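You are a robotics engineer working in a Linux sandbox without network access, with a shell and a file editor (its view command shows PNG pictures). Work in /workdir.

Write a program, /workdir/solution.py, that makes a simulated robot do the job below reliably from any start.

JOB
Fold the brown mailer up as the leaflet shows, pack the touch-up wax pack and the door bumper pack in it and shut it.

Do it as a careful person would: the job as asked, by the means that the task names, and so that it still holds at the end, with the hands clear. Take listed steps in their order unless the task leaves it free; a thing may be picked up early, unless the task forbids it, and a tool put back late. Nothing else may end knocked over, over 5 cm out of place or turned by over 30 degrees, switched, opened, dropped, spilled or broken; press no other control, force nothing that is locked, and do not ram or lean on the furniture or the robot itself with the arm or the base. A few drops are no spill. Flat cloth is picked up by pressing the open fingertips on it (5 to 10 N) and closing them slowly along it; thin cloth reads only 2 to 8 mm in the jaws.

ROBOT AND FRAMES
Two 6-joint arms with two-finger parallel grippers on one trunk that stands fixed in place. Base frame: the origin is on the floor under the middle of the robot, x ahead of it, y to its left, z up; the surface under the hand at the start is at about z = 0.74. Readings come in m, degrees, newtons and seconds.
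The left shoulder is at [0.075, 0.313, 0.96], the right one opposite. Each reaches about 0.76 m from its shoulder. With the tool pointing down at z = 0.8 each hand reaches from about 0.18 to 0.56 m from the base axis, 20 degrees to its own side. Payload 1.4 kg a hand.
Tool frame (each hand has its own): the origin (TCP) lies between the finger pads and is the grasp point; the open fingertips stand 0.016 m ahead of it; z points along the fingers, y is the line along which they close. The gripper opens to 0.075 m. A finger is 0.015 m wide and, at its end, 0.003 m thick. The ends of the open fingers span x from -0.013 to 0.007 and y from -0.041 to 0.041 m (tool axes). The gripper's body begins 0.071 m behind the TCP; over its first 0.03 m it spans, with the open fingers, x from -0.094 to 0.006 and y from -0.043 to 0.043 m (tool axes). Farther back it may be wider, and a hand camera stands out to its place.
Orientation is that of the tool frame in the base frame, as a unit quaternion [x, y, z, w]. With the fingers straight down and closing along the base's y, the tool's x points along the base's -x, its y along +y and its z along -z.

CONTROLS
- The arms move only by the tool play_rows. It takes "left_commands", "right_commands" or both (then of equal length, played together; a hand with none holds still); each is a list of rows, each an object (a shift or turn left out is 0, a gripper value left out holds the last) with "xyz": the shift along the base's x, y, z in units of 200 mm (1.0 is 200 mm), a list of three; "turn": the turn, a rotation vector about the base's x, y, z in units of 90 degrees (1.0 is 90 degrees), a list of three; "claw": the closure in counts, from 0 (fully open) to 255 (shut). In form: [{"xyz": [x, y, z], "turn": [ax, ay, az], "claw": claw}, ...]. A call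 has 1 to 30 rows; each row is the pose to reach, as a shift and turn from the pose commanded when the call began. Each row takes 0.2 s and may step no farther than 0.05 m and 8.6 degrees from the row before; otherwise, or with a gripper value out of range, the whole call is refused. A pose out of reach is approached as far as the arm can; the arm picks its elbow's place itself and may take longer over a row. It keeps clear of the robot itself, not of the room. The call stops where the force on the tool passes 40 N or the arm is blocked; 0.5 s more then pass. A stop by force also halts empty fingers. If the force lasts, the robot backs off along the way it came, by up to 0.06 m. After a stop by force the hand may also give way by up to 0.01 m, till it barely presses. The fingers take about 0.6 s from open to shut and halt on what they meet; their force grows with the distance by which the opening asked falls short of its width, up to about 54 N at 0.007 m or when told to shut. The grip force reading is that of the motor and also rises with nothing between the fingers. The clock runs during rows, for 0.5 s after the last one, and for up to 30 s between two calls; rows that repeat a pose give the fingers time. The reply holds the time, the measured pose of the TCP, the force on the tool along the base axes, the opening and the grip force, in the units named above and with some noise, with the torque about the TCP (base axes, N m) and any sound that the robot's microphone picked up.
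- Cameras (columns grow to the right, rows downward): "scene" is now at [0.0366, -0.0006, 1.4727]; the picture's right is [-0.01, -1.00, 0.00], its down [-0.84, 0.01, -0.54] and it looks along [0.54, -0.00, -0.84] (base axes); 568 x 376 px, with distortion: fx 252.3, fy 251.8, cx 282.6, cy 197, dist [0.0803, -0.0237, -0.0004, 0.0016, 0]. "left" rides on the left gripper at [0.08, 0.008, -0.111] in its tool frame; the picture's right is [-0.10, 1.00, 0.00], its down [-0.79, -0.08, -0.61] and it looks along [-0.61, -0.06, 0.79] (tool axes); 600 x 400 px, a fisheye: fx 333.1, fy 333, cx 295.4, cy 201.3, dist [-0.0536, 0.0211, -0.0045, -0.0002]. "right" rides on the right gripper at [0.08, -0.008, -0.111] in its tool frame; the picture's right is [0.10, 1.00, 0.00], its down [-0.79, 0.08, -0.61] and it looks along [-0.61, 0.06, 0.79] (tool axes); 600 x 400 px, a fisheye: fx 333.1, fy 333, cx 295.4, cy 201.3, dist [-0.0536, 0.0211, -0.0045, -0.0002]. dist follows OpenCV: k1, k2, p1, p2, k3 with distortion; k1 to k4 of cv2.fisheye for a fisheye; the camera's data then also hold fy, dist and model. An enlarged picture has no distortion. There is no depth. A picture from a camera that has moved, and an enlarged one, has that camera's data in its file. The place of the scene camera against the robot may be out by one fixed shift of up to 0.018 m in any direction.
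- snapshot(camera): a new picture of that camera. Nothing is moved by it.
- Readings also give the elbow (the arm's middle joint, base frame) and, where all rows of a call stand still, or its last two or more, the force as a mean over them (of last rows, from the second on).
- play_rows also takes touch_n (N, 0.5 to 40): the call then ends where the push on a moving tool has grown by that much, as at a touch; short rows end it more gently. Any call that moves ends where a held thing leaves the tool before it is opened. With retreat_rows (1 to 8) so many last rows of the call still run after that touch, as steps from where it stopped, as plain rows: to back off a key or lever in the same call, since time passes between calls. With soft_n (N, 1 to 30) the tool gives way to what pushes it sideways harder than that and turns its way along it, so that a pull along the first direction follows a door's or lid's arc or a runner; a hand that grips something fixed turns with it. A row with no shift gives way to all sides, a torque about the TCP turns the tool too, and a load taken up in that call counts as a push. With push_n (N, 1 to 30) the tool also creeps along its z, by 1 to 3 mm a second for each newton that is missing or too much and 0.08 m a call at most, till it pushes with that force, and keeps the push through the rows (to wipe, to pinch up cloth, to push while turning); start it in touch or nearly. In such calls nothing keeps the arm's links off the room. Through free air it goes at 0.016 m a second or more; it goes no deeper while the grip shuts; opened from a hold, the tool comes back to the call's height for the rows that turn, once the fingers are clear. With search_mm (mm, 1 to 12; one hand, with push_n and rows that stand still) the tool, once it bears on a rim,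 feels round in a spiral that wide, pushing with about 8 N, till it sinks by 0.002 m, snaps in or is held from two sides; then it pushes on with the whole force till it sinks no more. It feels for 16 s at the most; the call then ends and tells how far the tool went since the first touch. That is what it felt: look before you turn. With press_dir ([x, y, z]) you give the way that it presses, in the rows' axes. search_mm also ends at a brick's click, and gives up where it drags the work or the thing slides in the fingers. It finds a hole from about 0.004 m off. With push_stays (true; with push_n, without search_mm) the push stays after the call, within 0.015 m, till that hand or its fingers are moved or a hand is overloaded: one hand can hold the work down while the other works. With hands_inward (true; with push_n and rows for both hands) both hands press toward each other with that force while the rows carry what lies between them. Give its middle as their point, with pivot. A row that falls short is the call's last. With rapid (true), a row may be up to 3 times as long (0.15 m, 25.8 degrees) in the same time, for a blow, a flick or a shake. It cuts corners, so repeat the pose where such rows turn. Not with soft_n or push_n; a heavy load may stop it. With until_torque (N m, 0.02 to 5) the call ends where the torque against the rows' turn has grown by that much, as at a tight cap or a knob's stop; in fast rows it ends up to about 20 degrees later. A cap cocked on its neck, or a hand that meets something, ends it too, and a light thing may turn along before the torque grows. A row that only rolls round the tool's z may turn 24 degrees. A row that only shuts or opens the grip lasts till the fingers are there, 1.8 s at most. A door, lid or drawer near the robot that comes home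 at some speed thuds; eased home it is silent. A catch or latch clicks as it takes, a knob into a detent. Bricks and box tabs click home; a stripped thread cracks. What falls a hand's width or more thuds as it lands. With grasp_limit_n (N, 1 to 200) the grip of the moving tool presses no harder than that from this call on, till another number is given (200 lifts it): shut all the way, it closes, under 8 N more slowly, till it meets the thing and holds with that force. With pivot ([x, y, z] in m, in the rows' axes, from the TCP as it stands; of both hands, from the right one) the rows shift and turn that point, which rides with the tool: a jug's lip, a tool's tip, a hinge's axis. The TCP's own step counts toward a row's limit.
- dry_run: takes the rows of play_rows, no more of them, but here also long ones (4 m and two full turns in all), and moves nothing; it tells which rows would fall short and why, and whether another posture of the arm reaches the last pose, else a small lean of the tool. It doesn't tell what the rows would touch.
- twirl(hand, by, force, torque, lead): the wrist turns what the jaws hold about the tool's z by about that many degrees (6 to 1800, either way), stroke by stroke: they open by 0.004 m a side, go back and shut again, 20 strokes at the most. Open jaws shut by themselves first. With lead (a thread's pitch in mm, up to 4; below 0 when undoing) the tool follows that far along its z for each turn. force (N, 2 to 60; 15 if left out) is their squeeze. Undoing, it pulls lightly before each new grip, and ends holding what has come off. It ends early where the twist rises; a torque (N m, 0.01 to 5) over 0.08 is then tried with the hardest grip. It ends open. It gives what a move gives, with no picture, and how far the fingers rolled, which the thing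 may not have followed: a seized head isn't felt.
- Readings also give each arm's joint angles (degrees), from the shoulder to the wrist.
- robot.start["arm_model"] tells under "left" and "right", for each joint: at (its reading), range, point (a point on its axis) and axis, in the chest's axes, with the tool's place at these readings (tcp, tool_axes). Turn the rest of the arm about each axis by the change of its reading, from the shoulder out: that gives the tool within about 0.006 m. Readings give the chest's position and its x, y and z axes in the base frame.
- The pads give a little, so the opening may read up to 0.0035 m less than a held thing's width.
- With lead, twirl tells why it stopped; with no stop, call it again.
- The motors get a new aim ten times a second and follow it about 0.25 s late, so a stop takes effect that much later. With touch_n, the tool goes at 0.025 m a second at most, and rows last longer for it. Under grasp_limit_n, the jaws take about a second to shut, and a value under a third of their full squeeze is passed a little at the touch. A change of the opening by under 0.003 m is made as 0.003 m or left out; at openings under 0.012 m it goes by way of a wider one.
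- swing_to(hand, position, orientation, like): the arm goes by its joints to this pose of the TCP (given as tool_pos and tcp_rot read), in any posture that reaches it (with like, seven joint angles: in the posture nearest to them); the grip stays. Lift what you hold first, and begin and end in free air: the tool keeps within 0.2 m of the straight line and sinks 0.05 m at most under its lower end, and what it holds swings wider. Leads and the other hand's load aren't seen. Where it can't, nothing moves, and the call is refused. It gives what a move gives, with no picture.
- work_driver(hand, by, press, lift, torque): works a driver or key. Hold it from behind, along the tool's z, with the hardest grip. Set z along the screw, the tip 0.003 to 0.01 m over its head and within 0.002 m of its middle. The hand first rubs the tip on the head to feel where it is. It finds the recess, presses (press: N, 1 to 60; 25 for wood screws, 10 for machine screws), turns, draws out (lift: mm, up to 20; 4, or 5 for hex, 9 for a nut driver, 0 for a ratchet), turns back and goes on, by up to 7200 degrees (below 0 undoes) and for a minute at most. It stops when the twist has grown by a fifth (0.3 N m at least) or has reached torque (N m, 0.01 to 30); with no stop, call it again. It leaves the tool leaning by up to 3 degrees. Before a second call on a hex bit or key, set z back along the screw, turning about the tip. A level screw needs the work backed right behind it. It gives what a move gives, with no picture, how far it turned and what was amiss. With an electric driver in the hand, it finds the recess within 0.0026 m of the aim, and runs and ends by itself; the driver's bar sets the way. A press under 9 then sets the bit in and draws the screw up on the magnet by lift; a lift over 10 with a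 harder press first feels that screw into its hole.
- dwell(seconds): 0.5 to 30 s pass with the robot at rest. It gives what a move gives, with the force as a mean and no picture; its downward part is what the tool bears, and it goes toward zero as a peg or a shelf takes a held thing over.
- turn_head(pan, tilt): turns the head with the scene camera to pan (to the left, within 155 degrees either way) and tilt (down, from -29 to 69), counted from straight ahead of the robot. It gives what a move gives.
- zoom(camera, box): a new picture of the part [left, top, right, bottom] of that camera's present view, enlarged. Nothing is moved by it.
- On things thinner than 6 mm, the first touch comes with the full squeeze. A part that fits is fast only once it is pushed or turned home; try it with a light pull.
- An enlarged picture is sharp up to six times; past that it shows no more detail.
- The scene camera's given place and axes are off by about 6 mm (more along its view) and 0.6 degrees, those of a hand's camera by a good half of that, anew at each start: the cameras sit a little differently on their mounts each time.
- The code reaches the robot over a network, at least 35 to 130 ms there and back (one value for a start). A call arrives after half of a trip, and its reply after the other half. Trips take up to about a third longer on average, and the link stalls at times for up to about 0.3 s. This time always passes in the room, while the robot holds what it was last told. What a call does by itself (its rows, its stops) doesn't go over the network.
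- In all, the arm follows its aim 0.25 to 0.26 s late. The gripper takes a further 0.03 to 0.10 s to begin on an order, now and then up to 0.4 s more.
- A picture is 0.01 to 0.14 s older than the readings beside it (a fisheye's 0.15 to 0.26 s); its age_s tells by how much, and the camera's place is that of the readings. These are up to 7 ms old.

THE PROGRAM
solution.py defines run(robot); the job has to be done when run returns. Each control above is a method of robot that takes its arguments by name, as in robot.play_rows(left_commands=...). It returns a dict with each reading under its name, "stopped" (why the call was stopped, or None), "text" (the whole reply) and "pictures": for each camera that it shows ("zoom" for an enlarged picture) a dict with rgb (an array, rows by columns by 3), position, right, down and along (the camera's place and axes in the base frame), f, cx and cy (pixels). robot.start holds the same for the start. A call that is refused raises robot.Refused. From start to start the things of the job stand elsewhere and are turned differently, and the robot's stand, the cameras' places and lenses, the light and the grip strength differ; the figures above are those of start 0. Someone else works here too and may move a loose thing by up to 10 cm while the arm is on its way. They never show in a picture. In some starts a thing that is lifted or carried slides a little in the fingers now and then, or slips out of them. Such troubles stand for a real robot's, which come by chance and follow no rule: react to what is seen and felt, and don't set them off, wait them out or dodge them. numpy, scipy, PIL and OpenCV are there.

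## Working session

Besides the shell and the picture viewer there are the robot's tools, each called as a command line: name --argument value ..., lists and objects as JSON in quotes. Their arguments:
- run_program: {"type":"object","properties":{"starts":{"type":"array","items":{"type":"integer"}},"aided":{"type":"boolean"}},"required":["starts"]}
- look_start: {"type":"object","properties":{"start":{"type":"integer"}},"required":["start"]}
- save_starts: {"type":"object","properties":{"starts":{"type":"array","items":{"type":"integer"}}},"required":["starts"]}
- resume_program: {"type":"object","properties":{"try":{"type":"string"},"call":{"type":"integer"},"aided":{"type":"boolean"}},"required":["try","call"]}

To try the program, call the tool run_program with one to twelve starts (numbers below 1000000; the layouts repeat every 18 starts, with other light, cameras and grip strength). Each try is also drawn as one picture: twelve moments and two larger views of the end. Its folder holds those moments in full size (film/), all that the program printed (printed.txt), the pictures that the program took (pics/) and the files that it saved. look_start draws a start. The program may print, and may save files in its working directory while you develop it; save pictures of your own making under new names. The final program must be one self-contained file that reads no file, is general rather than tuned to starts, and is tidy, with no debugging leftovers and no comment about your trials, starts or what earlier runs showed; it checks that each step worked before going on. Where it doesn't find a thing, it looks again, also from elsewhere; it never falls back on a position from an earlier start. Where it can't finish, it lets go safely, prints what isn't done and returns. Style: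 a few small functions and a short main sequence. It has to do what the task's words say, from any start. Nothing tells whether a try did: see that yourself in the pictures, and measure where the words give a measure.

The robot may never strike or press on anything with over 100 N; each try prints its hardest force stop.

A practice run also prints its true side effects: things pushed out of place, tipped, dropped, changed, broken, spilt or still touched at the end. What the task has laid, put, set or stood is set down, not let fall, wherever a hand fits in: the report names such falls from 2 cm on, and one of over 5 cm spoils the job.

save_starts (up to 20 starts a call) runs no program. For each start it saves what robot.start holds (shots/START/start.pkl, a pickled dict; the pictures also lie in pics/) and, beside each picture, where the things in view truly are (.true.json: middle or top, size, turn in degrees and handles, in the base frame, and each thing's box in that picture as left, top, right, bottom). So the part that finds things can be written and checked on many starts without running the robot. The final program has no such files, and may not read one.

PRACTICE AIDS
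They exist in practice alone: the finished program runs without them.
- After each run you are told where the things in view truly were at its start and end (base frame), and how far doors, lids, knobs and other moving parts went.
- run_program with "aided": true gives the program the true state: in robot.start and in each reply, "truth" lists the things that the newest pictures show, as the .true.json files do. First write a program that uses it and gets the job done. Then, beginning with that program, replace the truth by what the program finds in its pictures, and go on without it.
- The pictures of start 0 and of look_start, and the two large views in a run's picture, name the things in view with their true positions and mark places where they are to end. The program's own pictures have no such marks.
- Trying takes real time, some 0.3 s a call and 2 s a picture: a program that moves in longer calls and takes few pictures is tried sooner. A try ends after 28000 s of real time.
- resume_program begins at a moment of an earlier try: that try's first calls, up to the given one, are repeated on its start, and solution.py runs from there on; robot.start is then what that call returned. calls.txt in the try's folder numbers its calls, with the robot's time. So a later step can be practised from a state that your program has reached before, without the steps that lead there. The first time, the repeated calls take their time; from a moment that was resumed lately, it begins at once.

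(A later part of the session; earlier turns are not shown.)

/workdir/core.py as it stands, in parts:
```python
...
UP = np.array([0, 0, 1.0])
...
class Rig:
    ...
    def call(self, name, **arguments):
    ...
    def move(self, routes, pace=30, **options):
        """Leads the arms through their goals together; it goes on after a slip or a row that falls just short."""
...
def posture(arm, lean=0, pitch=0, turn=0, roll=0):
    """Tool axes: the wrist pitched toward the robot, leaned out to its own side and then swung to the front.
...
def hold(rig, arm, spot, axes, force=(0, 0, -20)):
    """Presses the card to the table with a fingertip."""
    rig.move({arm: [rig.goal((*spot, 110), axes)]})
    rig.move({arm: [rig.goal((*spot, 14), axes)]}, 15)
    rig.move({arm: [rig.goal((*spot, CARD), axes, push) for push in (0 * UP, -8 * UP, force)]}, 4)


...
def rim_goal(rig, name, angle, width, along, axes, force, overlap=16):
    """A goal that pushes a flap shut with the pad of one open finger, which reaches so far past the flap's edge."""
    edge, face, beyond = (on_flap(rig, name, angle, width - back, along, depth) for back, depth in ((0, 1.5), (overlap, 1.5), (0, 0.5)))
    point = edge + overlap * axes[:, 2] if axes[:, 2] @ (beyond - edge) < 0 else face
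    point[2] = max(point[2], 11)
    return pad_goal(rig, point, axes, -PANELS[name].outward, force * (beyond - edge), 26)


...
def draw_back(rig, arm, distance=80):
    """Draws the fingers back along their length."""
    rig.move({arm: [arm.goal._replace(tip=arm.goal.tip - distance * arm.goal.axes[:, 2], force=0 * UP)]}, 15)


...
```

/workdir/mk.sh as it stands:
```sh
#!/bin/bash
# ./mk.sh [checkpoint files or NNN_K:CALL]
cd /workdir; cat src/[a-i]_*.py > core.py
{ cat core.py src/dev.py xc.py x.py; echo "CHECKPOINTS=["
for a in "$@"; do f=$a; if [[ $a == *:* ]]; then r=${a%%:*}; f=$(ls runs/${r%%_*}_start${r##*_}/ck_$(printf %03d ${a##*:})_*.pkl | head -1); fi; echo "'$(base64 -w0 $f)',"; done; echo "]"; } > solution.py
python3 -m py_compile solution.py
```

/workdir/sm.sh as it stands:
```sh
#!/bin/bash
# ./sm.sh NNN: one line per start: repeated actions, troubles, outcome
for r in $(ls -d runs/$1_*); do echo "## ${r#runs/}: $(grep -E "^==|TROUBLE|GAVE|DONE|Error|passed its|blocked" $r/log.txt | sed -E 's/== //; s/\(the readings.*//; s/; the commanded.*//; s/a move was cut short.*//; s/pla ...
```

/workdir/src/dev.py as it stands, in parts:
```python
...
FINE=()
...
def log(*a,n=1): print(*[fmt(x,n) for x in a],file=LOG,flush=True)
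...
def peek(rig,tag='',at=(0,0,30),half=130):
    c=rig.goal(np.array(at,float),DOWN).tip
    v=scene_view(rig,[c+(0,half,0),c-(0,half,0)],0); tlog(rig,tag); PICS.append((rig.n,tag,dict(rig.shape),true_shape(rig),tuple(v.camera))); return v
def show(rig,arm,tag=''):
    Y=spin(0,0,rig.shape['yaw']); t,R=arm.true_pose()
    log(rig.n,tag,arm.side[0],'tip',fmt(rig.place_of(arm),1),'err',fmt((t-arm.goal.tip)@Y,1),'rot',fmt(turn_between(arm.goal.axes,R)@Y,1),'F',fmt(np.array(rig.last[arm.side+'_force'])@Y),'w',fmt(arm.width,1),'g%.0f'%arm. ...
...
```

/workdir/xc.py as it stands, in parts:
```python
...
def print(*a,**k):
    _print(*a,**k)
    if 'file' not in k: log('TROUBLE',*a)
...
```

run_program --starts '[87,89,90,93]' --aided true

```text
start 87: the program ran to its end; ended at 411 s after 189 calls; force stops 0; side effects: none; picture: runs/140_start87/film.png
truly, at the start (base frame, m): brown mailer middle [0.444, -0.122, 0.741], turned -93.0 degrees; touch-up wax pack middle [0.457, 0.304, 0.749], turned -124.0 degrees; brown mailer inside top [0.448, -0.122, 0.743], turned -93.0 degrees; door bumper pack middle [0.457, -0.43, 0.749], turned 15.0 degrees; brown mailer right front ear middle [0.351, -0.232, 0.741], turned to -0.0 degrees (shut 90.0, open 0.0); brown mailer front wall middle [0.357, -0.117, 0.741], turned to 0.0 degrees (shut 90.0, open 0.0); black bar pull middle [0.531, 0.7, 0.825], turned -95.0 degrees; brown mailer right outer wall middle [0.437, -0.246, 0.741], turned to -0.0 degrees (shut 90.0, open 0.0); brown mailer right wall top middle [0.435, -0.281, 0.741], turned to 0.0 degrees (shut 90.0, open 0.0); brown mailer left front ear middle [0.364, -0.002, 0.741], turned to -0.0 degrees (shut 90.0, open 0.0); brown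 mailer right inner wall middle [0.433, -0.315, 0.741], turned to 0.0 degrees (shut 90.0, open 0.0); cabinet hinge carton middle [0.37, 0.78, 0.832], turned 180.0 degrees; brown mailer left outer wall middle [0.451, 0.003, 0.741], turned to -0.0 degrees (shut 90.0, open 0.0); brown mailer right back ear middle [0.524, -0.241, 0.741], turned to 0.0 degrees (shut 90.0, open 0.0); brown mailer back wall middle [0.532, -0.127, 0.741], turned to -0.0 degrees (shut 90.0, open 0.0); brown mailer left wall top middle [0.453, 0.038, 0.741], turned to 0.0 degrees (shut 90.0, open 0.0)
truly, at the end (base frame, m): brown mailer middle [0.402, 0.001, 0.741], turned -92.0 degrees; touch-up wax pack middle [0.435, 0.323, 0.749], turned -139.0 degrees; brown mailer inside top [0.406, 0.001, 0.743], turned -92.0 degrees; door bumper pack middle [0.457, -0.43, 0.749], turned 15.0 degrees; brown mailer right inner wall middle [0.394, -0.193, 0.742], turned to 0.1 degrees (shut 90.0, open 0.0); brown mailer left inner wall middle [0.411, 0.195, 0.742], turned to 0.0 degrees (shut 90.0, open 0.0); brown mailer right wall top middle [0.396, -0.159, 0.742], turned to -0.1 degrees (shut 90.0, open 0.0); brown mailer right front ear middle [0.337, -0.111, 0.771], turned to -1.0 degrees (shut 90.0, open 0.0); brown mailer left front ear middle [0.347, 0.119, 0.771], turned to -1.0 degrees (shut 90.0, open 0.0); brown mailer left wall top middle [0.409, 0.161, 0.742], turned to -0.1 degrees (shut 90.0, open 0.0); brown mailer right lid wing middle [0.48, -0.107, 0.857], turned to 10.3 degrees (shut 90.0, open 0.0); brown mailer right outer wall middle [0.397, -0.124, 0.742], turned to 0.0 degrees (shut 90.0, open 0.0); cabinet hinge carton middle [0.37, 0.78, 0.832], turned 180.0 degrees; brown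 mailer left outer wall middle [0.408, 0.126, 0.742], turned to 0.0 degrees (shut 90.0, open 0.0); black bar pull middle [0.531, 0.7, 0.825], turned -95.0 degrees; brown mailer right back ear middle [0.462, -0.116, 0.771], turned to -1.1 degrees (shut 90.0, open 0.0)
truly, parts that move: brown mailer right front ear turns from 90 (shut) to 0 (open) degrees: -0 at the start, -11.5 to 0.2 on the way, -1 at the end; brown mailer front wall turns from 90 (shut) to 0 (open) degrees: 0 at the start, 0 to 140.5 on the way, 83 at the end; brown mailer right outer wall turns from 90 (shut) to 0 (open) degrees: -0 at the start, -0 to 2 on the way, 0 at the end; brown mailer right wall top turns from 90 (shut) to 0 (open) degrees: 0 at the start, -0.1 to 0.6 on the way, -0.1 at the end; brown mailer left front ear turns from 90 (shut) to 0 (open) degrees: -0 at the start, -11.5 to 2.4 on the way, -1 at the end; brown mailer right inner wall turns from 90 (shut) to 0 (open) degrees: 0 at the start, 0 to 0.3 on the way, 0.1 at the end; brown mailer left outer wall turns from 90 (shut) to 0 (open) degrees: -0 at the start, -0 to 2.5 on the way, 0 at the end; brown mailer right back ear turns from 90 (shut) to 0 (open) degrees: 0 at the start, -7.5 to 0 on the way, -1.1 at the end
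clear_pack: the touch-up wax pack is not in the fingers

start 89: the program ran to its end; ended at 413 s after 178 calls; force stops 1, the hardest at 40 N; side effects: none; picture: runs/140_start89/film.png
truly, at the start (base frame, m): brown mailer middle [0.351, -0.031, 0.741], turned -122.0 degrees; touch-up wax pack middle [0.446, 0.342, 0.749], turned -149.0 degrees; brown mailer inside top [0.355, -0.033, 0.743], turned -122.0 degrees; door bumper pack middle [0.493, -0.341, 0.749], turned -170.0 degrees; brown mailer right outer wall middle [0.285, -0.137, 0.741], turned to -0.0 degrees (shut 90.0, open 0.0); brown mailer left front ear middle [0.339, 0.112, 0.741], turned to -0.0 degrees (shut 90.0, open 0.0); brown mailer right wall top middle [0.266, -0.167, 0.741], turned to 0.0 degrees (shut 90.0, open 0.0); brown mailer right back ear middle [0.363, -0.175, 0.741], turned to 0.0 degrees (shut 90.0, open 0.0); brown mailer front wall middle [0.277, 0.016, 0.741], turned to 0.0 degrees (shut 90.0, open 0.0); brown mailer right inner wall middle [0.248, -0.196, 0.741], turned to 0.0 degrees (shut 90.0, open 0.0); brown mailer right front ear middle [0.217, -0.082, 0.741], turned to -0.0 degrees (shut 90.0, open 0.0); brown mailer left outer wall middle [0.418, 0.075, 0.741], turned to -0.0 degrees (shut 90.0, open 0.0); brown mailer left wall top middle [0.436, 0.104, 0.741], turned to 0.0 degrees (shut 90.0, open 0.0); brown mailer back wall middle [0.426, -0.078, 0.741], turned to -0.0 degrees (shut 90.0, open 0.0); brown mailer left inner wall middle [0.455, 0.133, 0.741], turned to 0.0 degrees (shut 90.0, open 0.0); brown mailer right lid wing middle [0.443, -0.213, 0.741], turned to 0.0 degrees (shut 90.0, open 0.0)
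truly, at the end (base frame, m): brown mailer middle [0.413, -0.005, 0.741], turned -93.0 degrees; touch-up wax pack middle [0.446, 0.342, 0.749], turned -149.0 degrees; brown mailer inside top [0.417, -0.005, 0.743], turned -93.0 degrees; door bumper pack middle [0.493, -0.341, 0.749], turned -170.0 degrees; brown mailer right inner wall middle [0.403, -0.199, 0.742], turned to 0.1 degrees (shut 90.0, open 0.0); brown mailer left inner wall middle [0.423, 0.189, 0.742], turned to 0.1 degrees (shut 90.0, open 0.0); brown mailer right wall top middle [0.405, -0.164, 0.742], turned to -0.0 degrees (shut 90.0, open 0.0); brown mailer right front ear middle [0.346, -0.116, 0.771], turned to -1.2 degrees (shut 90.0, open 0.0); brown mailer left front ear middle [0.358, 0.113, 0.771], turned to -1.2 degrees (shut 90.0, open 0.0); brown mailer left wall top middle [0.421, 0.155, 0.742], turned to -0.1 degrees (shut 90.0, open 0.0); brown mailer right outer wall middle [0.407, -0.13, 0.742], turned to 0.0 degrees (shut 90.0, open 0.0); brown mailer right lid wing middle [0.493, -0.114, 0.856], turned to 7.8 degrees (shut 90.0, open 0.0); brown mailer left outer wall middle [0.42, 0.12, 0.742], turned to 0.1 degrees (shut 90.0, open 0.0); brown mailer right back ear middle [0.472, -0.123, 0.77], turned to -1.0 degrees (shut 90.0, open 0.0); brown mailer left lid wing middle [0.507, 0.096, 0.855], turned to 0.1 degrees (shut 90.0, open 0.0); brown mailer left back ear middle [0.484, 0.107, 0.77], turned to -1.0 degrees (shut 90.0, open 0.0)
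truly, parts that move: brown mailer right outer wall turns from 90 (shut) to 0 (open) degrees: -0 at the start, -0 to 1.5 on the way, 0 at the end; brown mailer left front ear turns from 90 (shut) to 0 (open) degrees: -0 at the start, -8.4 to 2.4 on the way, -1.2 at the end; brown mailer right wall top turns from 90 (shut) to 0 (open) degrees: 0 at the start, -0.1 to 0 on the way, -0 at the end; brown mailer right back ear turns from 90 (shut) to 0 (open) degrees: 0 at the start, -8.6 to 0 on the way, -1 at the end; brown mailer front wall turns from 90 (shut) to 0 (open) degrees: 0 at the start, 0 to 139 on the way, 82.1 at the end; brown mailer right inner wall turns from 90 (shut) to 0 (open) degrees: 0 at the start, 0 to 0.1 on the way, 0.1 at the end; brown mailer right front ear turns from 90 (shut) to 0 (open) degrees: -0 at the start, -8.4 to -0 on the way, -1.2 at the end; brown mailer left outer wall turns from 90 (shut) to 0 (open) degrees: -0 at the start, -0 to 2.5 on the way, 0.1 at the end
bend_front_wall: a move was cut short (stopped in row 16 (right hand): the force on the tool passed its limit at 40 N (the readings are from after the stop); the commanded pose is now the measured one)

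start 90: the program ran to its end; ended at 449 s after 198 calls; force stops 0; side effects: none; picture: runs/140_start90/film.png
truly, at the start (base frame, m): brown mailer middle [0.442, 0.087, 0.741], turned -133.0 degrees; touch-up wax pack middle [0.494, 0.355, 0.749], turned 70.0 degrees; brown mailer inside top [0.445, 0.084, 0.743], turned -133.0 degrees; door bumper pack middle [0.508, -0.324, 0.749], turned -72.0 degrees; cabinet hinge carton middle [0.42, 0.83, 0.832], turned 180.0 degrees; black bar pull middle [0.58, 0.75, 0.825], turned -95.0 degrees; brown mailer left front ear middle [0.458, 0.23, 0.741], turned to -0.0 degrees (shut 90.0, open 0.0); cabinet face frame middle [0.082, 0.893, 0.834], turned -177.0 degrees; brown mailer right inner wall middle [0.309, -0.055, 0.741], turned to 0.0 degrees (shut 90.0, open 0.0); brown mailer right lid wing middle [0.497, -0.11, 0.741], turned to 0.0 degrees (shut 90.0, open 0.0)
truly, at the end (base frame, m): brown mailer middle [0.413, -0.005, 0.741], turned -94.0 degrees; touch-up wax pack middle [0.494, 0.355, 0.749], turned 70.0 degrees; brown mailer inside top [0.417, -0.005, 0.743], turned -94.0 degrees; door bumper pack middle [0.508, -0.324, 0.749], turned -72.0 degrees; brown mailer right inner wall middle [0.4, -0.198, 0.742], turned to 0.0 degrees (shut 90.0, open 0.0); brown mailer left inner wall middle [0.427, 0.189, 0.742], turned to 0.1 degrees (shut 90.0, open 0.0); brown mailer right wall top middle [0.402, -0.164, 0.742], turned to -0.0 degrees (shut 90.0, open 0.0); brown mailer left front ear middle [0.361, 0.114, 0.771], turned to -1.2 degrees (shut 90.0, open 0.0); brown mailer right front ear middle [0.345, -0.115, 0.771], turned to -1.2 degrees (shut 90.0, open 0.0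); brown mailer left wall top middle [0.425, 0.155, 0.742], turned to -0.1 degrees (shut 90.0, open 0.0); brown mailer right lid wing middle [0.488, -0.115, 0.857], turned to 7.9 degrees (shut 90.0, open 0.0); brown mailer right outer wall middle [0.404, -0.129, 0.742], turned to 0.2 degrees (shut 90.0, open 0.0); brown mailer left outer wall middle [0.422, 0.12, 0.742], turned to 0.1 degrees (shut 90.0, open 0.0); brown mailer right back ear middle [0.469, -0.124, 0.771], turned to -0.5 degrees (shut 90.0, open 0.0); brown mailer left lid wing middle [0.506, 0.094, 0.856], turned to 0.1 degrees (shut 90.0, open 0.0); brown mailer left back ear middle [0.485, 0.106, 0.771], turned to -0.0 degrees (shut 90.0, open 0.0)
truly, parts that move: brown mailer left front ear turns from 90 (shut) to 0 (open) degrees: -0 at the start, -10 to 2.4 on the way, -1.2 at the end; brown mailer right inner wall turns from 90 (shut) to 0 (open) degrees: 0 at the start, 0 to 0.1 on the way, 0 at the end; brown mailer right lid wing turns from 90 (shut) to 0 (open) degrees: 0 at the start, -1.6 to 57 on the way, 7.9 at the end; brown mailer front wall turns from 90 (shut) to 0 (open) degrees: 0 at the start, 0 to 139.7 on the way, 82.7 at the end; brown mailer left outer wall turns from 90 (shut) to 0 (open) degrees: -0 at the start, -0 to 2.5 on the way, 0.1 at the end; brown mailer left wall top turns from 90 (shut) to 0 (open) degrees: 0 at the start, -0.1 to 0.4 on the way, -0.1 at the end; brown mailer right front ear turns from 90 (shut) to 0 (open) degrees: -0 at the start, -10 to 0.7 on the way, -1.2 at the end; brown mailer left inner wall turns from 90 (shut) to 0 (open) degrees: 0 at the start, 0 to 0.1 on the way, 0.1 at the end

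start 93: the program ran to its end; ended at 395 s after 183 calls; force stops 0; side effects: none; picture: runs/140_start93/film.png
truly, at the start (base frame, m): brown mailer middle [0.319, -0.107, 0.741], turned -87.0 degrees; touch-up wax pack middle [0.411, 0.267, 0.749], turned -139.0 degrees; brown mailer inside top [0.323, -0.107, 0.743], turned -87.0 degrees; door bumper pack middle [0.466, -0.354, 0.749], turned -143.0 degrees; brown mailer left wall top middle [0.311, 0.053, 0.741], turned to 0.0 degrees (shut 90.0, open 0.0); brown mailer left inner wall middle [0.31, 0.087, 0.741], turned to 0.0 degrees (shut 90.0, open 0.0); brown mailer left outer wall middle [0.313, 0.018, 0.741], turned to -0.0 degrees (shut 90.0, open 0.0); brown mailer left front ear middle [0.227, 0.004, 0.741], turned to -0.0 degrees (shut 90.0, open 0.0); brown mailer left back ear middle [0.4, 0.012, 0.741], turned to 0.0 degrees (shut 90.0, open 0.0); brown mailer front wall middle [0.231, -0.111, 0.741], turned to 0.0 degrees (shut 90.0, open 0.0); brown mailer back wall middle [0.407, -0.103, 0.741], turned to -0.0 degrees (shut 90.0, open 0.0); brown mailer left lid wing middle [0.488, 0.006, 0.741], turned to 0.0 degrees (shut 90.0, open 0.0); brown mailer right inner wall middle [0.328, -0.301, 0.741], turned to 0.0 degrees (shut 90.0, open 0.0); brown mailer right wall top middle [0.326, -0.267, 0.741], turned to 0.0 degrees (shut 90.0, open 0.0); brown mailer lid middle [0.493, -0.099, 0.741], turned to -0.0 degrees (shut 90.0, open 0.0); brown mailer right front ear middle [0.238, -0.226, 0.741], turned to -0.0 degrees (shut 90.0, open 0.0)
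truly, at the end (base frame, m): brown mailer middle [0.422, -0.014, 0.741], turned -95.0 degrees; touch-up wax pack middle [0.404, 0.354, 0.749], turned 178.0 degrees; brown mailer inside top [0.426, -0.014, 0.743], turned -95.0 degrees; door bumper pack middle [0.466, -0.354, 0.749], turned -143.0 degrees; brown mailer right inner wall middle [0.405, -0.207, 0.742], turned to 0.0 degrees (shut 90.0, open 0.0); brown mailer left inner wall middle [0.439, 0.18, 0.742], turned to 0.0 degrees (shut 90.0, open 0.0); black bar pull middle [0.481, 0.7, 0.825], turned -95.0 degrees; brown mailer left front ear middle [0.371, 0.106, 0.771], turned to -1.1 degrees (shut 90.0, open 0.0); brown mailer right wall top middle [0.408, -0.173, 0.742], turned to -0.0 degrees (shut 90.0, open 0.0); brown mailer left wall top middle [0.436, 0.145, 0.742], turned to -0.0 degrees (shut 90.0, open 0.0); brown mailer right front ear middle [0.351, -0.123, 0.771], turned to -1.1 degrees (shut 90.0, open 0.0); cabinet hinge carton middle [0.32, 0.78, 0.832], turned 180.0 degrees; brown mailer right outer wall middle [0.411, -0.138, 0.742], turned to 0.0 degrees (shut 90.0, open 0.0); brown mailer left outer wall middle [0.433, 0.111, 0.742], turned to 0.2 degrees (shut 90.0, open 0.0); brown mailer right lid wing middle [0.495, -0.126, 0.857], turned to 9.6 degrees (shut 90.0, open 0.0); brown mailer left lid wing middle [0.517, 0.083, 0.856], turned to 0.1 degrees (shut 90.0, open 0.0)
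truly, parts that move: brown mailer left wall top turns from 90 (shut) to 0 (open) degrees: 0 at the start, -0.1 to 0.3 on the way, -0 at the end; brown mailer left inner wall turns from 90 (shut) to 0 (open) degrees: 0 at the start, 0 to 0.1 on the way, 0 at the end; brown mailer left outer wall turns from 90 (shut) to 0 (open) degrees: -0 at the start, -0 to 2.5 on the way, 0.2 at the end; brown mailer left front ear turns from 90 (shut) to 0 (open) degrees: -0 at the start, -7.4 to 2.3 on the way, -1.1 at the end; brown mailer left back ear turns from 90 (shut) to 0 (open) degrees: 0 at the start, -4.4 to 0 on the way, -0.3 at the end; brown mailer front wall turns from 90 (shut) to 0 (open) degrees: 0 at the start, 0 to 138.5 on the way, 82 at the end; brown mailer back wall turns from 90 (shut) to 0 (open) degrees: -0 at the start, -0 to 137.6 on the way, 73.2 at the end; brown mailer left lid wing turns from 90 (shut) to 0 (open) degrees: 0 at the start, 0 to 0.1 on the way, 0.1 at the end
```

```bash
cd /workdir && cp old/v133/core.py solution.py; ./sm.sh 140; for f in runs/140*/log.txt; do echo $f; awk '/== .*crack_front/,/== .*bend_front/' $f | grep -v "slide:\|let_go:\|hold:\|enter:\|draw_back" | cut -c1-150; tail -2 $f | cut -c1-150; done
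```

```text
## 140_start87: 053_clear_t TROUBLE clear: the touch-up wax pack is not in the fingers 074_slide 080_slide 085_lift 110_bend 130_slide 135_crack 155_slide 160_bend 182_carry 
## 140_start89: 056_slide 062_lift 087_bend 107_slide 112_crack 132_slide 137_bend 142  16 (right hand):  40 N  TROUBLE bend:  149_bend 171_carry 
## 140_start90: 056_slide 062_slide 067_lift 093_bend 113_slide 118_crack 138_slide 143_crack 163_slide 168_bend 191_carry 
## 140_start93: 053_clear_t 071_slide 077_lift 102_bend 121_slide 127_crack 147_slide 152_bend 176_carry 
runs/140_start87/log.txt
== 135_crack_front_wall
141 crack_front_wall:1032 r tip 83.7 -109.7 125.2 err 2.3 -1.4 0.9 rot -0.3 -0.3 0.2 F -9 -1 -0 w 2.4 g44
142 crack_front_wall TRUE 400 -4 -6  B=80.7 lfe=1 rbe=-1
144 crack_front_wall:1036 r tip -27.6 -114.6 199.8 err 0.2 -6.3 -5.7 rot -1.4 0.4 -0.8 F 6 -1 -2 w 2.4 g27
145 crack_front_wall TRUE 381 -3 -6 tilt 49 z 784.0 F=48.4 B=67.2 lfe=1 rbe=-1 lo=2 ro=2 L=-4
147 crack_front_wall:1038 r tip 34.4 -113.8 174.1 err 2.8 -5.5 -3.4 rot -1.8 -0.6 -0.8 F -4 -0 -2 w 2.4 g26
148 crack_front_wall TRUE 395 -4 -6 tilt 26 z 766.0 F=25.4 B=73.1 lfe=1 rbe=-1 lo=2 ro=2 L=-1
151 crack_front_wall:1041 r tip 81.4 -108.8 125.8 err -0.0 -0.5 1.4 rot -0.2 -0.1 0.1 F -6 -1 -1 w 40.0 g0
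152 crack_front_wall TRUE 380 -10 4  F=25.0 B=79.1 lfe=1 rbe=-1 rw=10
155 SV 384 -12 4 d(-1 -1 +0.5) F=21/25 B=79. lfe=0. lbe=4 rbe=0. L=-1. rw=12. ag 0.20
== 155_slide
160 SV 407 -3 -2 d(-0 -1 +0.7) F=21/25 B=79 lfe=0. lbe=-2 L=-1 rw=12. ag 0.18
== 160_bend_front_wall
189 SV 407 -1 -3 d(-0 -1 -0.1) F=83. B=76. lfe=-2. rfe=-2. lbe=-2 rbe=0. rw=11. ag 0.17
STOPPED
runs/140_start89/log.txt
== 112_crack_front_wall
118 crack_front_wall:1032 r tip 82.4 -109.5 124.8 err 0.1 -1.2 0.7 rot -0.2 -0.2 0.0 F 3 -1 1 w 12.2 g2
119 crack_front_wall TRUE 410 -7 -8  B=77.4 lfe=1 rbe=-1 rw=11
121 crack_front_wall:1036 r tip -28.7 -111.6 200.8 err -1.5 -3.4 -5.0 rot -0.6 0.5 -0.2 F 2 -1 -3 w 2.6 g24
122 crack_front_wall TRUE 390 -5 -9 tilt 49 z 785.0 F=48.6 B=66.6 lfe=1 lbe=-1 rbe=-1 lo=2 ro=1 L=-4 rw=-2
124 crack_front_wall:1038 r tip 34.1 -112.5 173.6 err 1.9 -4.2 -4.0 rot -1.0 -0.1 -0.4 F -4 -0 -1 w 2.4 g24
125 crack_front_wall TRUE 404 -7 -9 tilt 26 z 766.0 F=25.4 B=72.8 lfe=1 lbe=-1 rbe=-1 lo=2 ro=2 L=-2 rw=-2
128 crack_front_wall:1041 r tip 82.2 -110.0 124.1 err -0.1 -1.8 0.0 rot -0.4 -0.2 -0.4 F -5 1 -1 w 40.0 g0
129 crack_front_wall TRUE 394 -11 -1  F=25.1 B=78.2 lfe=1 rbe=-1 rw=8
132 SV 387 -9 -0 d(-1 -0 +0.4) F=24. B=78. lfe=0. lbe=2. rbe=-2. rw=10. ag 0.23
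== 132_slide
137 SV 411 -2 -3 d(-1 +1 +0.1) F=23. B=78. lfe=0. lbe=0. rbe=-2. rw=10. ag 0.24
== 137_bend_front_wall
178 SV 407 -2 -3 d(-1 +1 +0.3) F=82. B=75. lfe=-2. rfe=-2. lbe=-2. rbe=-2. L=-2. rw=11. ag 0.21
STOPPED
runs/140_start90/log.txt
== 118_crack_front_wall
124 crack_front_wall:1032 r tip 80.8 -110.3 125.2 err -0.1 -2.0 0.8 rot -0.2 0.1 -0.1 F 2 -0 1 w 11.9 g1
125 crack_front_wall TRUE 414 -6 -8  B=78.4 lfe=1 rbe=-1 rw=12
127 crack_front_wall:1036 r tip -25.3 -112.2 202.7 err 1.7 -3.9 -3.1 rot -0.8 0.1 -0.6 F 6 -1 -2 w 2.4 g21
128 crack_front_wall TRUE 402 -5 -8 tilt 38 z 777.0 F=38.0 B=79.1 lfe=1 rbe=-1 lo=2 ro=2 L=-4
130 crack_front_wall:1038 r tip 36.5 -112.3 176.0 err 4.7 -4.0 -1.6 rot -1.2 -1.2 -0.7 F -7 -0 -2 w 2.4 g25
131 crack_front_wall TRUE 413 -6 -8 tilt 16 z 757.0 F=16.0 B=83.7 lfe=1 rbe=-1 lo=2 ro=2 L=-1
134 crack_front_wall:1041 r tip 81.5 -111.1 124.4 err 0.5 -2.8 -0.0 rot -0.4 0.2 -0.4 F -2 1 -0 w 39.9 g0
135 crack_front_wall TRUE 408 -3 -6  F=15.8 B=77.9 lfe=1 rw=9
138 SV 402 0 -5 d(+0 +0 +0.5) F=15. B=79. lfe=0. lbe=2. rbe=-2. rw=11. ag 0.25
== 138_slide
143 SV 408 -0 -9 d(+0 +1 +0.1) F=15. B=78. lfe=0. lbe=-2. rbe=-2. rw=11. ag 0.26
== 143_crack_front_wall
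149 crack_front_wall:1032 r tip 48.9 -109.4 155.7 err 0.5 -1.1 0.5 rot -0.0 0.1 0.1 F -5 0 -1 w 15.7 g0
150 crack_front_wall TRUE 412 -3 -9 tilt 13 z 754.0 F=13.2 B=77.5 lfe=1 lo=2 ro=2 rw=9
152 crack_front_wall:1036 r tip -30.1 -109.9 201.5 err -3.0 -1.6 -4.3 rot -0.1 1.1 0.2 F 6 0 -1 w 2.4 g28
153 crack_front_wall TRUE 395 -1 -10 tilt 45 z 782.0 F=44.8 B=68.7 lfe=1 lo=2 ro=2 L=-4 rw=-2
155 crack_front_wall:1038 r tip 25.2 -110.8 173.7 err -0.7 -2.5 -3.2 rot -0.7 0.5 -0.5 F -7 -2 -2 w 2.4 g29
156 crack_front_wall TRUE 408 -3 -10 tilt 23 z 764.0 F=22.8 B=75.8 lfe=1 lo=2 ro=2 rw=-2
159 crack_front_wall:1041 r tip 83.3 -109.7 126.0 err -0.4 -1.4 2.2 rot -0.1 -0.1 -0.0 F -10 -2 -1 w 40.3 g0
160 crack_front_wall TRUE 403 -8 -4  F=22.8 B=78.9 lfe=1 rw=8
163 SV 397 -5 -3 d(+0 -0 +0.5) F=21. B=79. lfe=0. rbe=-2. rw=10. ag 0.23
== 163_slide
168 SV 415 -1 -4 d(+1 +0 +0.2) F=20/23 B=79. lfe=0. lbe=6/-0 rbe=-2. rw=10. ag 0.22
== 168_bend_front_wall
198 SV 408 -2 -3 d(+1 +1 +0.3) F=82. B=76. lfe=-2. rfe=-2. rbe=-2. rw=10. ag 0.21
STOPPED
runs/140_start93/log.txt
== 127_crack_front_wall
133 crack_front_wall:1032 r tip 82.8 -109.4 126.2 err 3.8 -1.1 1.4 rot -0.2 -1.0 0.0 F -6 -1 0 w 2.5 g36
134 crack_front_wall TRUE 416 -23 -9  B=81.3 lfe=1 rbe=-1 L=-1 rw=-1
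136 crack_front_wall:1036 r tip -29.2 -113.6 201.2 err 2.7 -5.3 -2.7 rot -0.9 -0.3 -0.4 F 7 1 -0 w 2.5 g27
137 crack_front_wall TRUE 396 -20 -9 tilt 49 z 785.0 F=49.0 B=65.2 lfe=1 rbe=-1 lo=2 ro=2 L=-2 rw=-1
139 crack_front_wall:1038 r tip 33.9 -113.0 174.1 err 5.9 -4.8 -3.0 rot -1.6 -1.4 -0.8 F -7 -2 -3 w 2.3 g27
140 crack_front_wall TRUE 411 -22 -9 tilt 25 z 766.0 F=25.1 B=72.3 lfe=1 rbe=-1 lo=2 ro=2
143 crack_front_wall:1041 r tip 79.8 -110.4 126.0 err 0.7 -2.2 1.3 rot -0.2 -0.4 -0.1 F -5 0 -0 w 40.1 g0
144 crack_front_wall TRUE 389 -29 1  F=24.8 B=75.2 lfe=1 rbe=-1 L=4 rw=10
147 SV 380 -13 3 d(-0 +1 +0.1) F=23. B=75 lfe=0. rbe=2 L=3 rw=13/10 ag 0.22
== 147_slide
152 SV 411 -1 -2 d(-0 +0 +0.5) F=22/25 B=75 lfe=0. lbe=-2 rbe=-2 L=3 rw=13/10 ag 0.21
== 152_bend_front_wall
183 SV 411 4 -3 d(-1 +1 +0.3) F=81. B=74 lfe=-2. rfe=-2. lbe=-2 rbe=2 L=3 rw=13/10 ag 0.20
STOPPED
```

```bash
cd /workdir && awk '/== 137_bend_front/,/== 171/' runs/140_start89/log.txt | cut -c1-190 | head -26; for f in runs/1[1-4]*/log.txt; do n=$(awk '/== .*bend_front/{f=1} f&&/bend_front_wall:/{c++; if(c==2){print; exit}}' $f | cut -c1-130); [ -n "$n" ] && echo "${f:5:12} $(grep -B1 -m1 '== .*bend_front' $f | head -1 | cut -d' ' -f3-5) ${n#* }"; done | tail -32; cat runs/133_start89/printed.txt runs/133_start93/printed.txt | cut -c1-150
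```

```text
== 137_bend_front_wall
138 hold:870 l tip 21.1 64.7 109.8 err -0.9 0.7 -0.2 rot -0.0 0.1 0.1 F -8 3 0 w 0.0 g43
139 hold:871 l tip 21.8 63.5 14.6 err -0.2 -0.5 0.6 rot -0.0 -0.2 -0.4 F -0 0 2 w 0.0 g43
140 hold:872 l tip 18.4 65.0 3.5 err -3.6 1.0 0.7 rot 0.6 0.5 -0.2 F -0 2 20 w 0.0 g43
141 bend_front_wall:1052 r tip -112.0 27.9 97.5 err -1.5 -1.1 -0.3 rot -0.2 0.1 -0.2 F -2 -5 1 w 25.9 g0
142 play_rows stopped in row 16 (right hand): the force on the tool passed its limit at 40 N (the readings are from after the stop); the commanded pose is now the measured one ['stopped in r
142 bend_front_wall:1053 r tip -104.6 30.1 18.9 err 0.0 0.0 0.0 rot 0.0 0.0 0.0 F -0 0 -0 w 25.9 g0
TROUBLE bend_front_wall: a move was cut short (stopped in row 16 (right hand): the force on the tool passed its limit at 40 N (the readings are from after the stop); the commanded pose is no
143 let_go:865 r tip -141.6 -25.8 78.5 err 0.1 -1.2 -1.4 rot -0.1 -0.0 0.0 F 4 4 -4 w 74.9 g0
144 park:664 r tip -122.3 -425.5 207.9 err -1.6 -1.0 -2.1 rot 0.1 0.5 0.3 F -4 1 -3 w 74.9 g0
146 let_go:865 l tip 14.3 132.5 62.8 err -5.0 5.0 -8.0 rot 1.8 1.4 0.3 F 3 -1 -2 w 0.0 g43
149 SV 411 -3 -3 d(-1 +0 +0.0) F=19. B=78. lfe=0. lbe=-2. rbe=-2. L=-1. rw=10. ag 0.26
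== 149_bend_front_wall
150 hold:870 l tip 23.1 63.4 109.4 err 1.1 -0.6 -0.6 rot -0.0 -0.2 -0.0 F 1 0 0 w 0.0 g43
151 hold:871 l tip 21.2 62.8 14.5 err -0.8 -1.2 0.5 rot -0.0 -0.2 -0.1 F 1 0 2 w 0.0 g43
152 hold:872 l tip 18.4 64.3 3.7 err -3.6 0.3 0.9 rot 0.3 0.5 -0.2 F -2 1 22 w 0.0 g43
153 bend_front_wall:1052 r tip -112.4 29.4 96.7 err -0.8 0.3 -1.1 rot -0.0 0.1 -0.0 F 0 1 1 w 25.4 g0
154 bend_front_wall:1053 r tip -105.3 30.6 18.1 err -5.7 0.9 0.3 rot 0.1 -0.0 0.6 F -7 -6 7 w 25.4 g0
155 push_along:936 r tip -88.1 31.4 34.0 err 2.9 1.8 2.6 rot 0.5 -0.6 -0.1 F -1 1 -2 w 25.6 g1
156 push_along:936 r tip -84.5 31.2 38.4 err -1.0 1.5 -2.0 rot 0.0 0.2 0.1 F -1 2 -7 w 25.8 g1
157 push_along:936 r tip -77.2 30.7 45.7 err -2.8 1.0 -2.1 rot 0.0 0.3 0.6 F -4 -0 -5 w 25.8 g2
158 push_along:936 r tip -63.0 26.2 53.4 err 0.8 6.2 3.6 rot 1.3 -0.4 0.4 F -3 3 -6 w 25.8 g2
159 push_along:936 r tip -60.1 25.4 52.6 err -4.8 5.4 0.2 rot 1.2 0.8 0.8 F -8 -2 -0 w 25.9 g2
160 push_along:936 r tip -49.1 18.0 49.7 err -2.8 -2.0 -3.7 rot -0.2 0.8 -0.0 F -8 -4 -0 w 25.9 g2
161 push_along:936 r tip -36.9 18.3 51.9 err 0.5 -1.7 -0.7 rot -0.0 0.1 -0.4 F -9 -1 2 w 25.9 g1
162 push_along:936 r tip -25.2 18.9 50.3 err 3.5 -1.1 0.1 rot 0.3 -0.5 -0.6 F -8 -1 2 w 25.9 g2
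110_start22/ 411 -1 -3 bend_front_wall:1011 r tip -99.3 29.3 16.7 err -0.4 -0.3 -1.1 rot -0.3 0.1 0.0 F -2 -2 2 w 26.1 g0
110_start26/ 410 -2 -3 bend_front_wall:1011 r tip -98.4 30.4 17.2 err -0.3 0.7 -0.6 rot 0.0 -0.0 0.3 F -3 -2 3 w 26.0 g0
110_start27/ 412 -2 -3 bend_front_wall:1011 r tip -102.2 30.3 16.8 err -3.3 0.6 -1.0 rot 0.1 0.2 0.5 F -6 -3 5 w 25.9 g0
115_start40/ 411 -1 -3 bend_front_wall:1037 r tip -99.2 29.9 17.4 err -0.6 0.3 -0.4 rot -0.0 -0.0 0.2 F -3 -4 2 w 25.8 g0
115_start43/ 411 -1 -2 bend_front_wall:1037 r tip -99.7 28.3 17.3 err -0.9 -1.4 -0.5 rot -0.1 0.2 0.0 F -2 -3 2 w 26.1 g0
115_start44/ 410 -1 -2 bend_front_wall:1037 r tip -97.7 29.4 17.3 err 0.7 -0.2 -0.4 rot -0.0 0.1 0.1 F -2 -2 2 w 25.9 g0
115_start45/ 413 -1 -3 bend_front_wall:1037 r tip -97.1 29.9 17.5 err 2.3 0.2 -0.3 rot -0.3 0.7 -0.2 F -2 -1 2 w 26.0 g0
115_start46/ 412 -1 -3 bend_front_wall:1037 r tip -102.2 29.3 16.8 err -3.2 -0.4 -1.0 rot 0.2 0.1 0.6 F -5 -5 5 w 25.9 g0
115_start47/ 411 -2 -3 bend_front_wall:1037 r tip -102.8 29.6 18.3 err -3.8 -0.0 0.5 rot 0.1 -0.1 0.5 F -5 -4 5 w 25.9 g0
115_start49/ 408 -2 -2 bend_front_wall:1037 r tip -106.5 28.9 17.2 err -7.4 -0.7 -0.6 rot -0.2 0.4 0.5 F -10 -7 10 w 26.1 g1
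115_start51/ 412 -2 -3 bend_front_wall:1037 r tip -105.1 30.5 17.5 err -6.2 0.9 -0.3 rot 0.1 0.3 0.6 F -8 -7 11 w 25.9 g0
115_start52/ 410 -0 -2 bend_front_wall:1037 r tip -110.5 28.9 18.5 err -11.8 -0.7 0.7 rot -0.0 0.5 1.4 F -12 -10 14 w 26.1 g0
115_start53/ 413 -1 -3 bend_front_wall:1037 r tip -106.2 31.2 18.0 err -7.4 1.6 0.2 rot -0.0 0.3 0.9 F -10 -6 9 w 26.0 g0
115_start54/ 410 -1 -3 bend_front_wall:1037 r tip -99.3 29.7 17.3 err -0.4 0.1 -0.5 rot -0.2 0.2 0.3 F -1 -2 2 w 26.0 g0
115_start56/ 410 1 -2 bend_front_wall:1037 r tip -98.6 29.9 16.7 err -0.2 0.3 -1.0 rot -0.0 0.1 0.1 F -2 -2 -1 w 26.0 g0
127_start57/ 410 -1 -3 bend_front_wall:1037 r tip -109.2 29.9 18.2 err -10.3 0.3 0.4 rot -0.2 0.4 1.0 F -11 -8 12 w 26.0 g0
127_start59/ 408 -1 -2 bend_front_wall:1037 r tip -98.4 29.1 17.1 err -0.4 -0.6 -0.7 rot -0.4 0.1 0.2 F -0 -1 2 w 25.9 g0
127_start60/ 409 -2 -3 bend_front_wall:1037 r tip -105.3 31.0 18.6 err -6.3 1.4 0.8 rot 0.1 0.4 0.7 F -7 -4 7 w 25.9 g0
127_start61/ 408 -1 -2 bend_front_wall:1037 r tip -98.7 27.9 17.2 err -0.2 -1.8 -0.6 rot -0.0 0.2 -0.0 F -3 -3 2 w 25.9 g0
127_start63/ 411 -1 -3 bend_front_wall:1037 r tip -101.2 29.6 17.2 err -2.7 -0.1 -0.5 rot 0.1 0.3 0.2 F -5 -3 5 w 26.0 g0
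127_start64/ 413 -1 -3 bend_front_wall:1037 r tip -97.9 30.0 18.3 err 0.7 0.3 0.5 rot -0.2 0.2 -0.0 F -2 -2 2 w 26.0 g0
127_start66/ 410 -2 -2 bend_front_wall:1037 r tip -98.2 29.6 17.7 err 0.5 0.0 -0.1 rot 0.1 0.1 0.0 F -2 -3 3 w 26.0 g0
127_start69/ 408 -2 -2 bend_front_wall:1037 r tip -99.0 30.1 18.2 err -0.4 0.5 0.4 rot 0.1 -0.1 0.1 F -2 -3 3 w 26.0 g0
127_start71/ 410 -2 -3 bend_front_wall:1037 r tip -109.4 29.7 18.4 err -10.4 0.1 0.6 rot 0.2 0.6 1.1 F -12 -10 14 w 26.0 g0
127_start72/ 409 -1 -3 bend_front_wall:1037 r tip -99.2 29.6 17.6 err -0.5 -0.0 -0.2 rot -0.1 0.2 0.1 F -1 -0 2 w 26.0 g0
127_start73/ 410 -2 -3 bend_front_wall:1037 r tip -99.3 29.1 17.3 err -1.1 -0.5 -0.5 rot -0.2 0.2 0.3 F -1 -4 3 w 26.1 g0
134_start87/ 410 -2 -3 bend_front_wall:1046 r tip -100.6 29.7 18.1 err -1.4 0.0 0.2 rot 0.2 0.2 0.1 F -3 -3 3 w 26.0 g0
140_start87/ 407 -3 -2 bend_front_wall:1053 r tip -103.1 32.4 18.5 err -4.3 2.7 0.7 rot 0.2 0.1 0.8 F -6 -5 6 w 26.0 g0
140_start89/ 411 -2 -3 bend_front_wall:1053 r tip -104.6 30.1 18.9 err 0.0 0.0 0.0 rot 0.0 0.0 0.0 F -0 0 -0 w 25.9 g0
140_start90/ 415 -1 -4 bend_front_wall:1053 r tip -104.4 27.1 15.4 err -5.1 -2.5 -2.4 rot -0.4 0.2 0.5 F -6 -6 5 w 25.9 g0
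140_start93/ 411 -1 -2 bend_front_wall:1053 r tip -106.5 29.1 18.4 err -7.8 -0.5 0.6 rot -0.1 0.1 0.8 F -12 -8 12 w 26.1 g1
The mailer is folded, packed and shut.
The mailer is folded, packed and shut.
```

```bash
cd /workdir && sed -n 60,85p src/a_model.py; python3 - <<'EOF'
import core as c, numpy as np
class A: sign=-1
R=c.posture(A,-33+19/12,37,-90); print(R.round(2)); print(c.FINGER)
EOF
```

```text
    def panel(parent, hinge, outward, outline):
        return Panel(parent, np.array([*hinge, 0.0]), np.array([*outward, 0.0]), np.array(outline, float))

    tuck = [(228.6, 77.3), (263.2, 77.3), (274.2, 74.4), (282.3, 66.3), (285.2, 55.3)]
    ear = np.array([(59.7, 90.2), (59.7, 138.3), (63.7, 142.3), (101.3, 142.3), (115.8, 117.8), (117.3, 90.2)])
    wing = [(122, 82.3), (123.3, 90.8), (129, 102.6), (144.9, 119.5), (167.5, 135.7), (203.5, 135.7), (222, 82.3)]
    panels = {
        "floor": panel(None, (0, 0), (1, 0), strip(-56.6, 56.6, 93.2)),
        "front wall": panel("floor", (-56.6, 0), (-1, 0), strip(-119, -56.6, 90.2)),
        "back wall": panel("floor", (56.6, 0), (1, 0), strip(56.6, 119.3, 90.2)),
        "lid": panel("back wall", (119.3, 0), (1, 0), strip(119.3, 228.6, 82.3)),
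        "tuck flap": panel("lid", (228.6, 0), (1, 0), tuck + [(u, -v) for u, v in tuck[::-1]]),
    }
    for side, sign in SIDES.items():
        for name, parent, outline in (
                ("front ear", "front wall", ear * (-1, 1)),
                ("back ear", "back wall", ear),
                ("lid wing", "lid", wing),
                ("outer wall", "floor", [(-57.8, 93.2), (-57.8, 156.4), (57.8, 156.4), (57.8, 93.2)]),
                ("wall top", f"{side} outer wall", [(-53.8, 156.4), (-53.5, 163.2), (53.5, 163.2), (53.8, 156.4)]),
                ("inner wall", f"{side} wall top", [(-53.5, 163.2), (-50.8, 223.8), (50.8, 223.8), (53.5, 163.2)])):
            outline = np.array(outline) * (1, sign)
            panels[f"{side} {name}"] = panel(parent, (0, outline[0, 1]), (0, sign), outline)
    return panels

[[ 0.31 -0.85  0.42]
 [-0.8   0.    0.6 ]
 [-0.51 -0.52 -0.68]]
[[  6.5   23.5  -52.  ]
 [  6.5   12.   -25.  ]
 [  6.5    5.7   -8.  ]
 [  6.5    3.8    6.  ]
 [  6.     2.3   15.  ]
 [  6.    -0.25  15.  ]
 [ -5.3   -0.25  15.  ]
 [-12.4   -0.25   8.  ]
 [-26.    -0.25 -11.  ]
 [-38.    -0.25 -31.  ]]
```

```bash
cd /workdir && cat > x.py <<'EOF'
STOP='carry_box'; PEEK={}; FINE=('F','B')
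def experiment(rig):
    left, right, ajar = *rig.arms, rig.shape["front wall"]
    hold(rig, left, (22, 64), posture(left, 45, 0, 3, 92), -22 * UP)
    for along in 20,34,-20:
        under = rim_goal(rig, "front wall", ajar-4, 62.4, along, posture(right, -33 + (ajar-4) / 12, 37, -90), 0)
        try:
            rig.move({right: [under._replace(tip=under.tip + (-12, 0, 80))]})
            rig.move({right: [under._replace(tip=under.tip + (-12, 0, 0))]}, 6); show(rig,right,'down %d'%along)
            for d in -8,-4,0:
                rig.move({right: [under._replace(tip=under.tip + (d, 0, 0))]}, 4); show(rig,right,'in %d'%d)
            log(right.joints.round(),right.limits.round().tolist())
            rig.call('snapshot',camera='right'); peek(rig,'at',(-90,10,20),90)
            rig.move({right: [under._replace(tip=under.tip + (-12, 0, 0)),under._replace(tip=under.tip + (-12, 0, 80))]}, 8)
        except Trouble as t: log(t); draw_back(rig,right)
EOF
./mk.sh 140_89:137
```

```text
(no output)
```

resume_program --try "140_start89" --call 137 --aided true

```text
start 89: the program ran to its end; ended at 349 s after 27 calls; force stops 0; side effects: care box is still touched; picture: runs/141_start89/film.png
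truly, at the start (base frame, m): brown mailer middle [0.351, -0.031, 0.741], turned -122.0 degrees; touch-up wax pack middle [0.446, 0.342, 0.749], turned -149.0 degrees; brown mailer inside top [0.355, -0.033, 0.743], turned -122.0 degrees; door bumper pack middle [0.493, -0.341, 0.749], turned -170.0 degrees; brown mailer right outer wall middle [0.285, -0.137, 0.741], turned to -0.0 degrees (shut 90.0, open 0.0); brown mailer left front ear middle [0.339, 0.112, 0.741], turned to -0.0 degrees (shut 90.0, open 0.0); brown mailer right wall top middle [0.266, -0.167, 0.741], turned to 0.0 degrees (shut 90.0, open 0.0); brown mailer right back ear middle [0.363, -0.175, 0.741], turned to 0.0 degrees (shut 90.0, open 0.0); brown mailer front wall middle [0.277, 0.016, 0.741], turned to 0.0 degrees (shut 90.0, open 0.0); brown mailer right inner wall middle [0.248, -0.196, 0.741], turned to 0.0 degrees (shut 90.0, open 0.0); brown mailer right front ear middle [0.217, -0.082, 0.741], turned to -0.0 degrees (shut 90.0, open 0.0); brown mailer left outer wall middle [0.418, 0.075, 0.741], turned to -0.0 degrees (shut 90.0, open 0.0); brown mailer left wall top middle [0.436, 0.104, 0.741], turned to 0.0 degrees (shut 90.0, open 0.0); brown mailer back wall middle [0.426, -0.078, 0.741], turned to -0.0 degrees (shut 90.0, open 0.0); brown mailer left inner wall middle [0.455, 0.133, 0.741], turned to 0.0 degrees (shut 90.0, open 0.0); brown mailer right lid wing middle [0.443, -0.213, 0.741], turned to 0.0 degrees (shut 90.0, open 0.0)
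truly, at the end (base frame, m): brown mailer middle [0.417, -0.005, 0.741], turned -93.0 degrees; touch-up wax pack middle [0.446, 0.342, 0.749], turned -149.0 degrees; brown mailer inside top [0.421, -0.005, 0.743], turned -93.0 degrees; door bumper pack middle [0.493, -0.341, 0.749], turned -170.0 degrees; brown mailer left outer wall middle [0.424, 0.12, 0.742], turned to 0.0 degrees (shut 90.0, open 0.0); brown mailer left back ear middle [0.487, 0.106, 0.771], turned to -1.0 degrees (shut 90.0, open 0.0); brown mailer back wall middle [0.481, -0.009, 0.772], turned to 77.2 degrees (shut 90.0, open 0.0); brown mailer left wall top middle [0.426, 0.154, 0.742], turned to -0.1 degrees (shut 90.0, open 0.0); brown mailer front wall middle [0.331, 0.0, 0.752], turned to 19.6 degrees (shut 90.0, open 0.0); brown mailer left front ear middle [0.339, 0.114, 0.752], turned to 1.2 degrees (shut 90.0, open 0.0); brown mailer left lid wing middle [0.505, 0.095, 0.857], turned to 0.1 degrees (shut 90.0, open 0.0); brown mailer left inner wall middle [0.428, 0.189, 0.742], turned to 0.1 degrees (shut 90.0, open 0.0); brown mailer lid middle [0.499, -0.01, 0.857], turned to 0.3 degrees (shut 90.0, open 0.0); brown mailer right front ear middle [0.326, -0.115, 0.752], turned to 0.0 degrees (shut 90.0, open 0.0); brown mailer right outer wall middle [0.41, -0.13, 0.742], turned to 0.0 degrees (shut 90.0, open 0.0); brown mailer right back ear middle [0.474, -0.123, 0.771], turned to -1.0 degrees (shut 90.0, open 0.0)
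truly, parts that move: brown mailer right outer wall turns from 90 (shut) to 0 (open) degrees: -0 at the start, -0 to 1.5 on the way, 0 at the end; brown mailer left front ear turns from 90 (shut) to 0 (open) degrees: -0 at the start, -0 to 2.4 on the way, 1.2 at the end; brown mailer right wall top turns from 90 (shut) to 0 (open) degrees: 0 at the start, -0.1 to 0 on the way, -0 at the end; brown mailer right back ear turns from 90 (shut) to 0 (open) degrees: 0 at the start, -8.6 to 0 on the way, -1 at the end; brown mailer front wall turns from 90 (shut) to 0 (open) degrees: 0 at the start, 0 to 48.6 on the way, 19.6 at the end; brown mailer right inner wall turns from 90 (shut) to 0 (open) degrees: 0 at the start, 0 to 0.1 on the way, 0 at the end; brown mailer right front ear turns from 90 (shut) to 0 (open) degrees: -0 at the start, -0 to -0 on the way, 0 at the end; brown mailer left outer wall turns from 90 (shut) to 0 (open) degrees: -0 at the start, -0 to 2.5 on the way, 0 at the end
```

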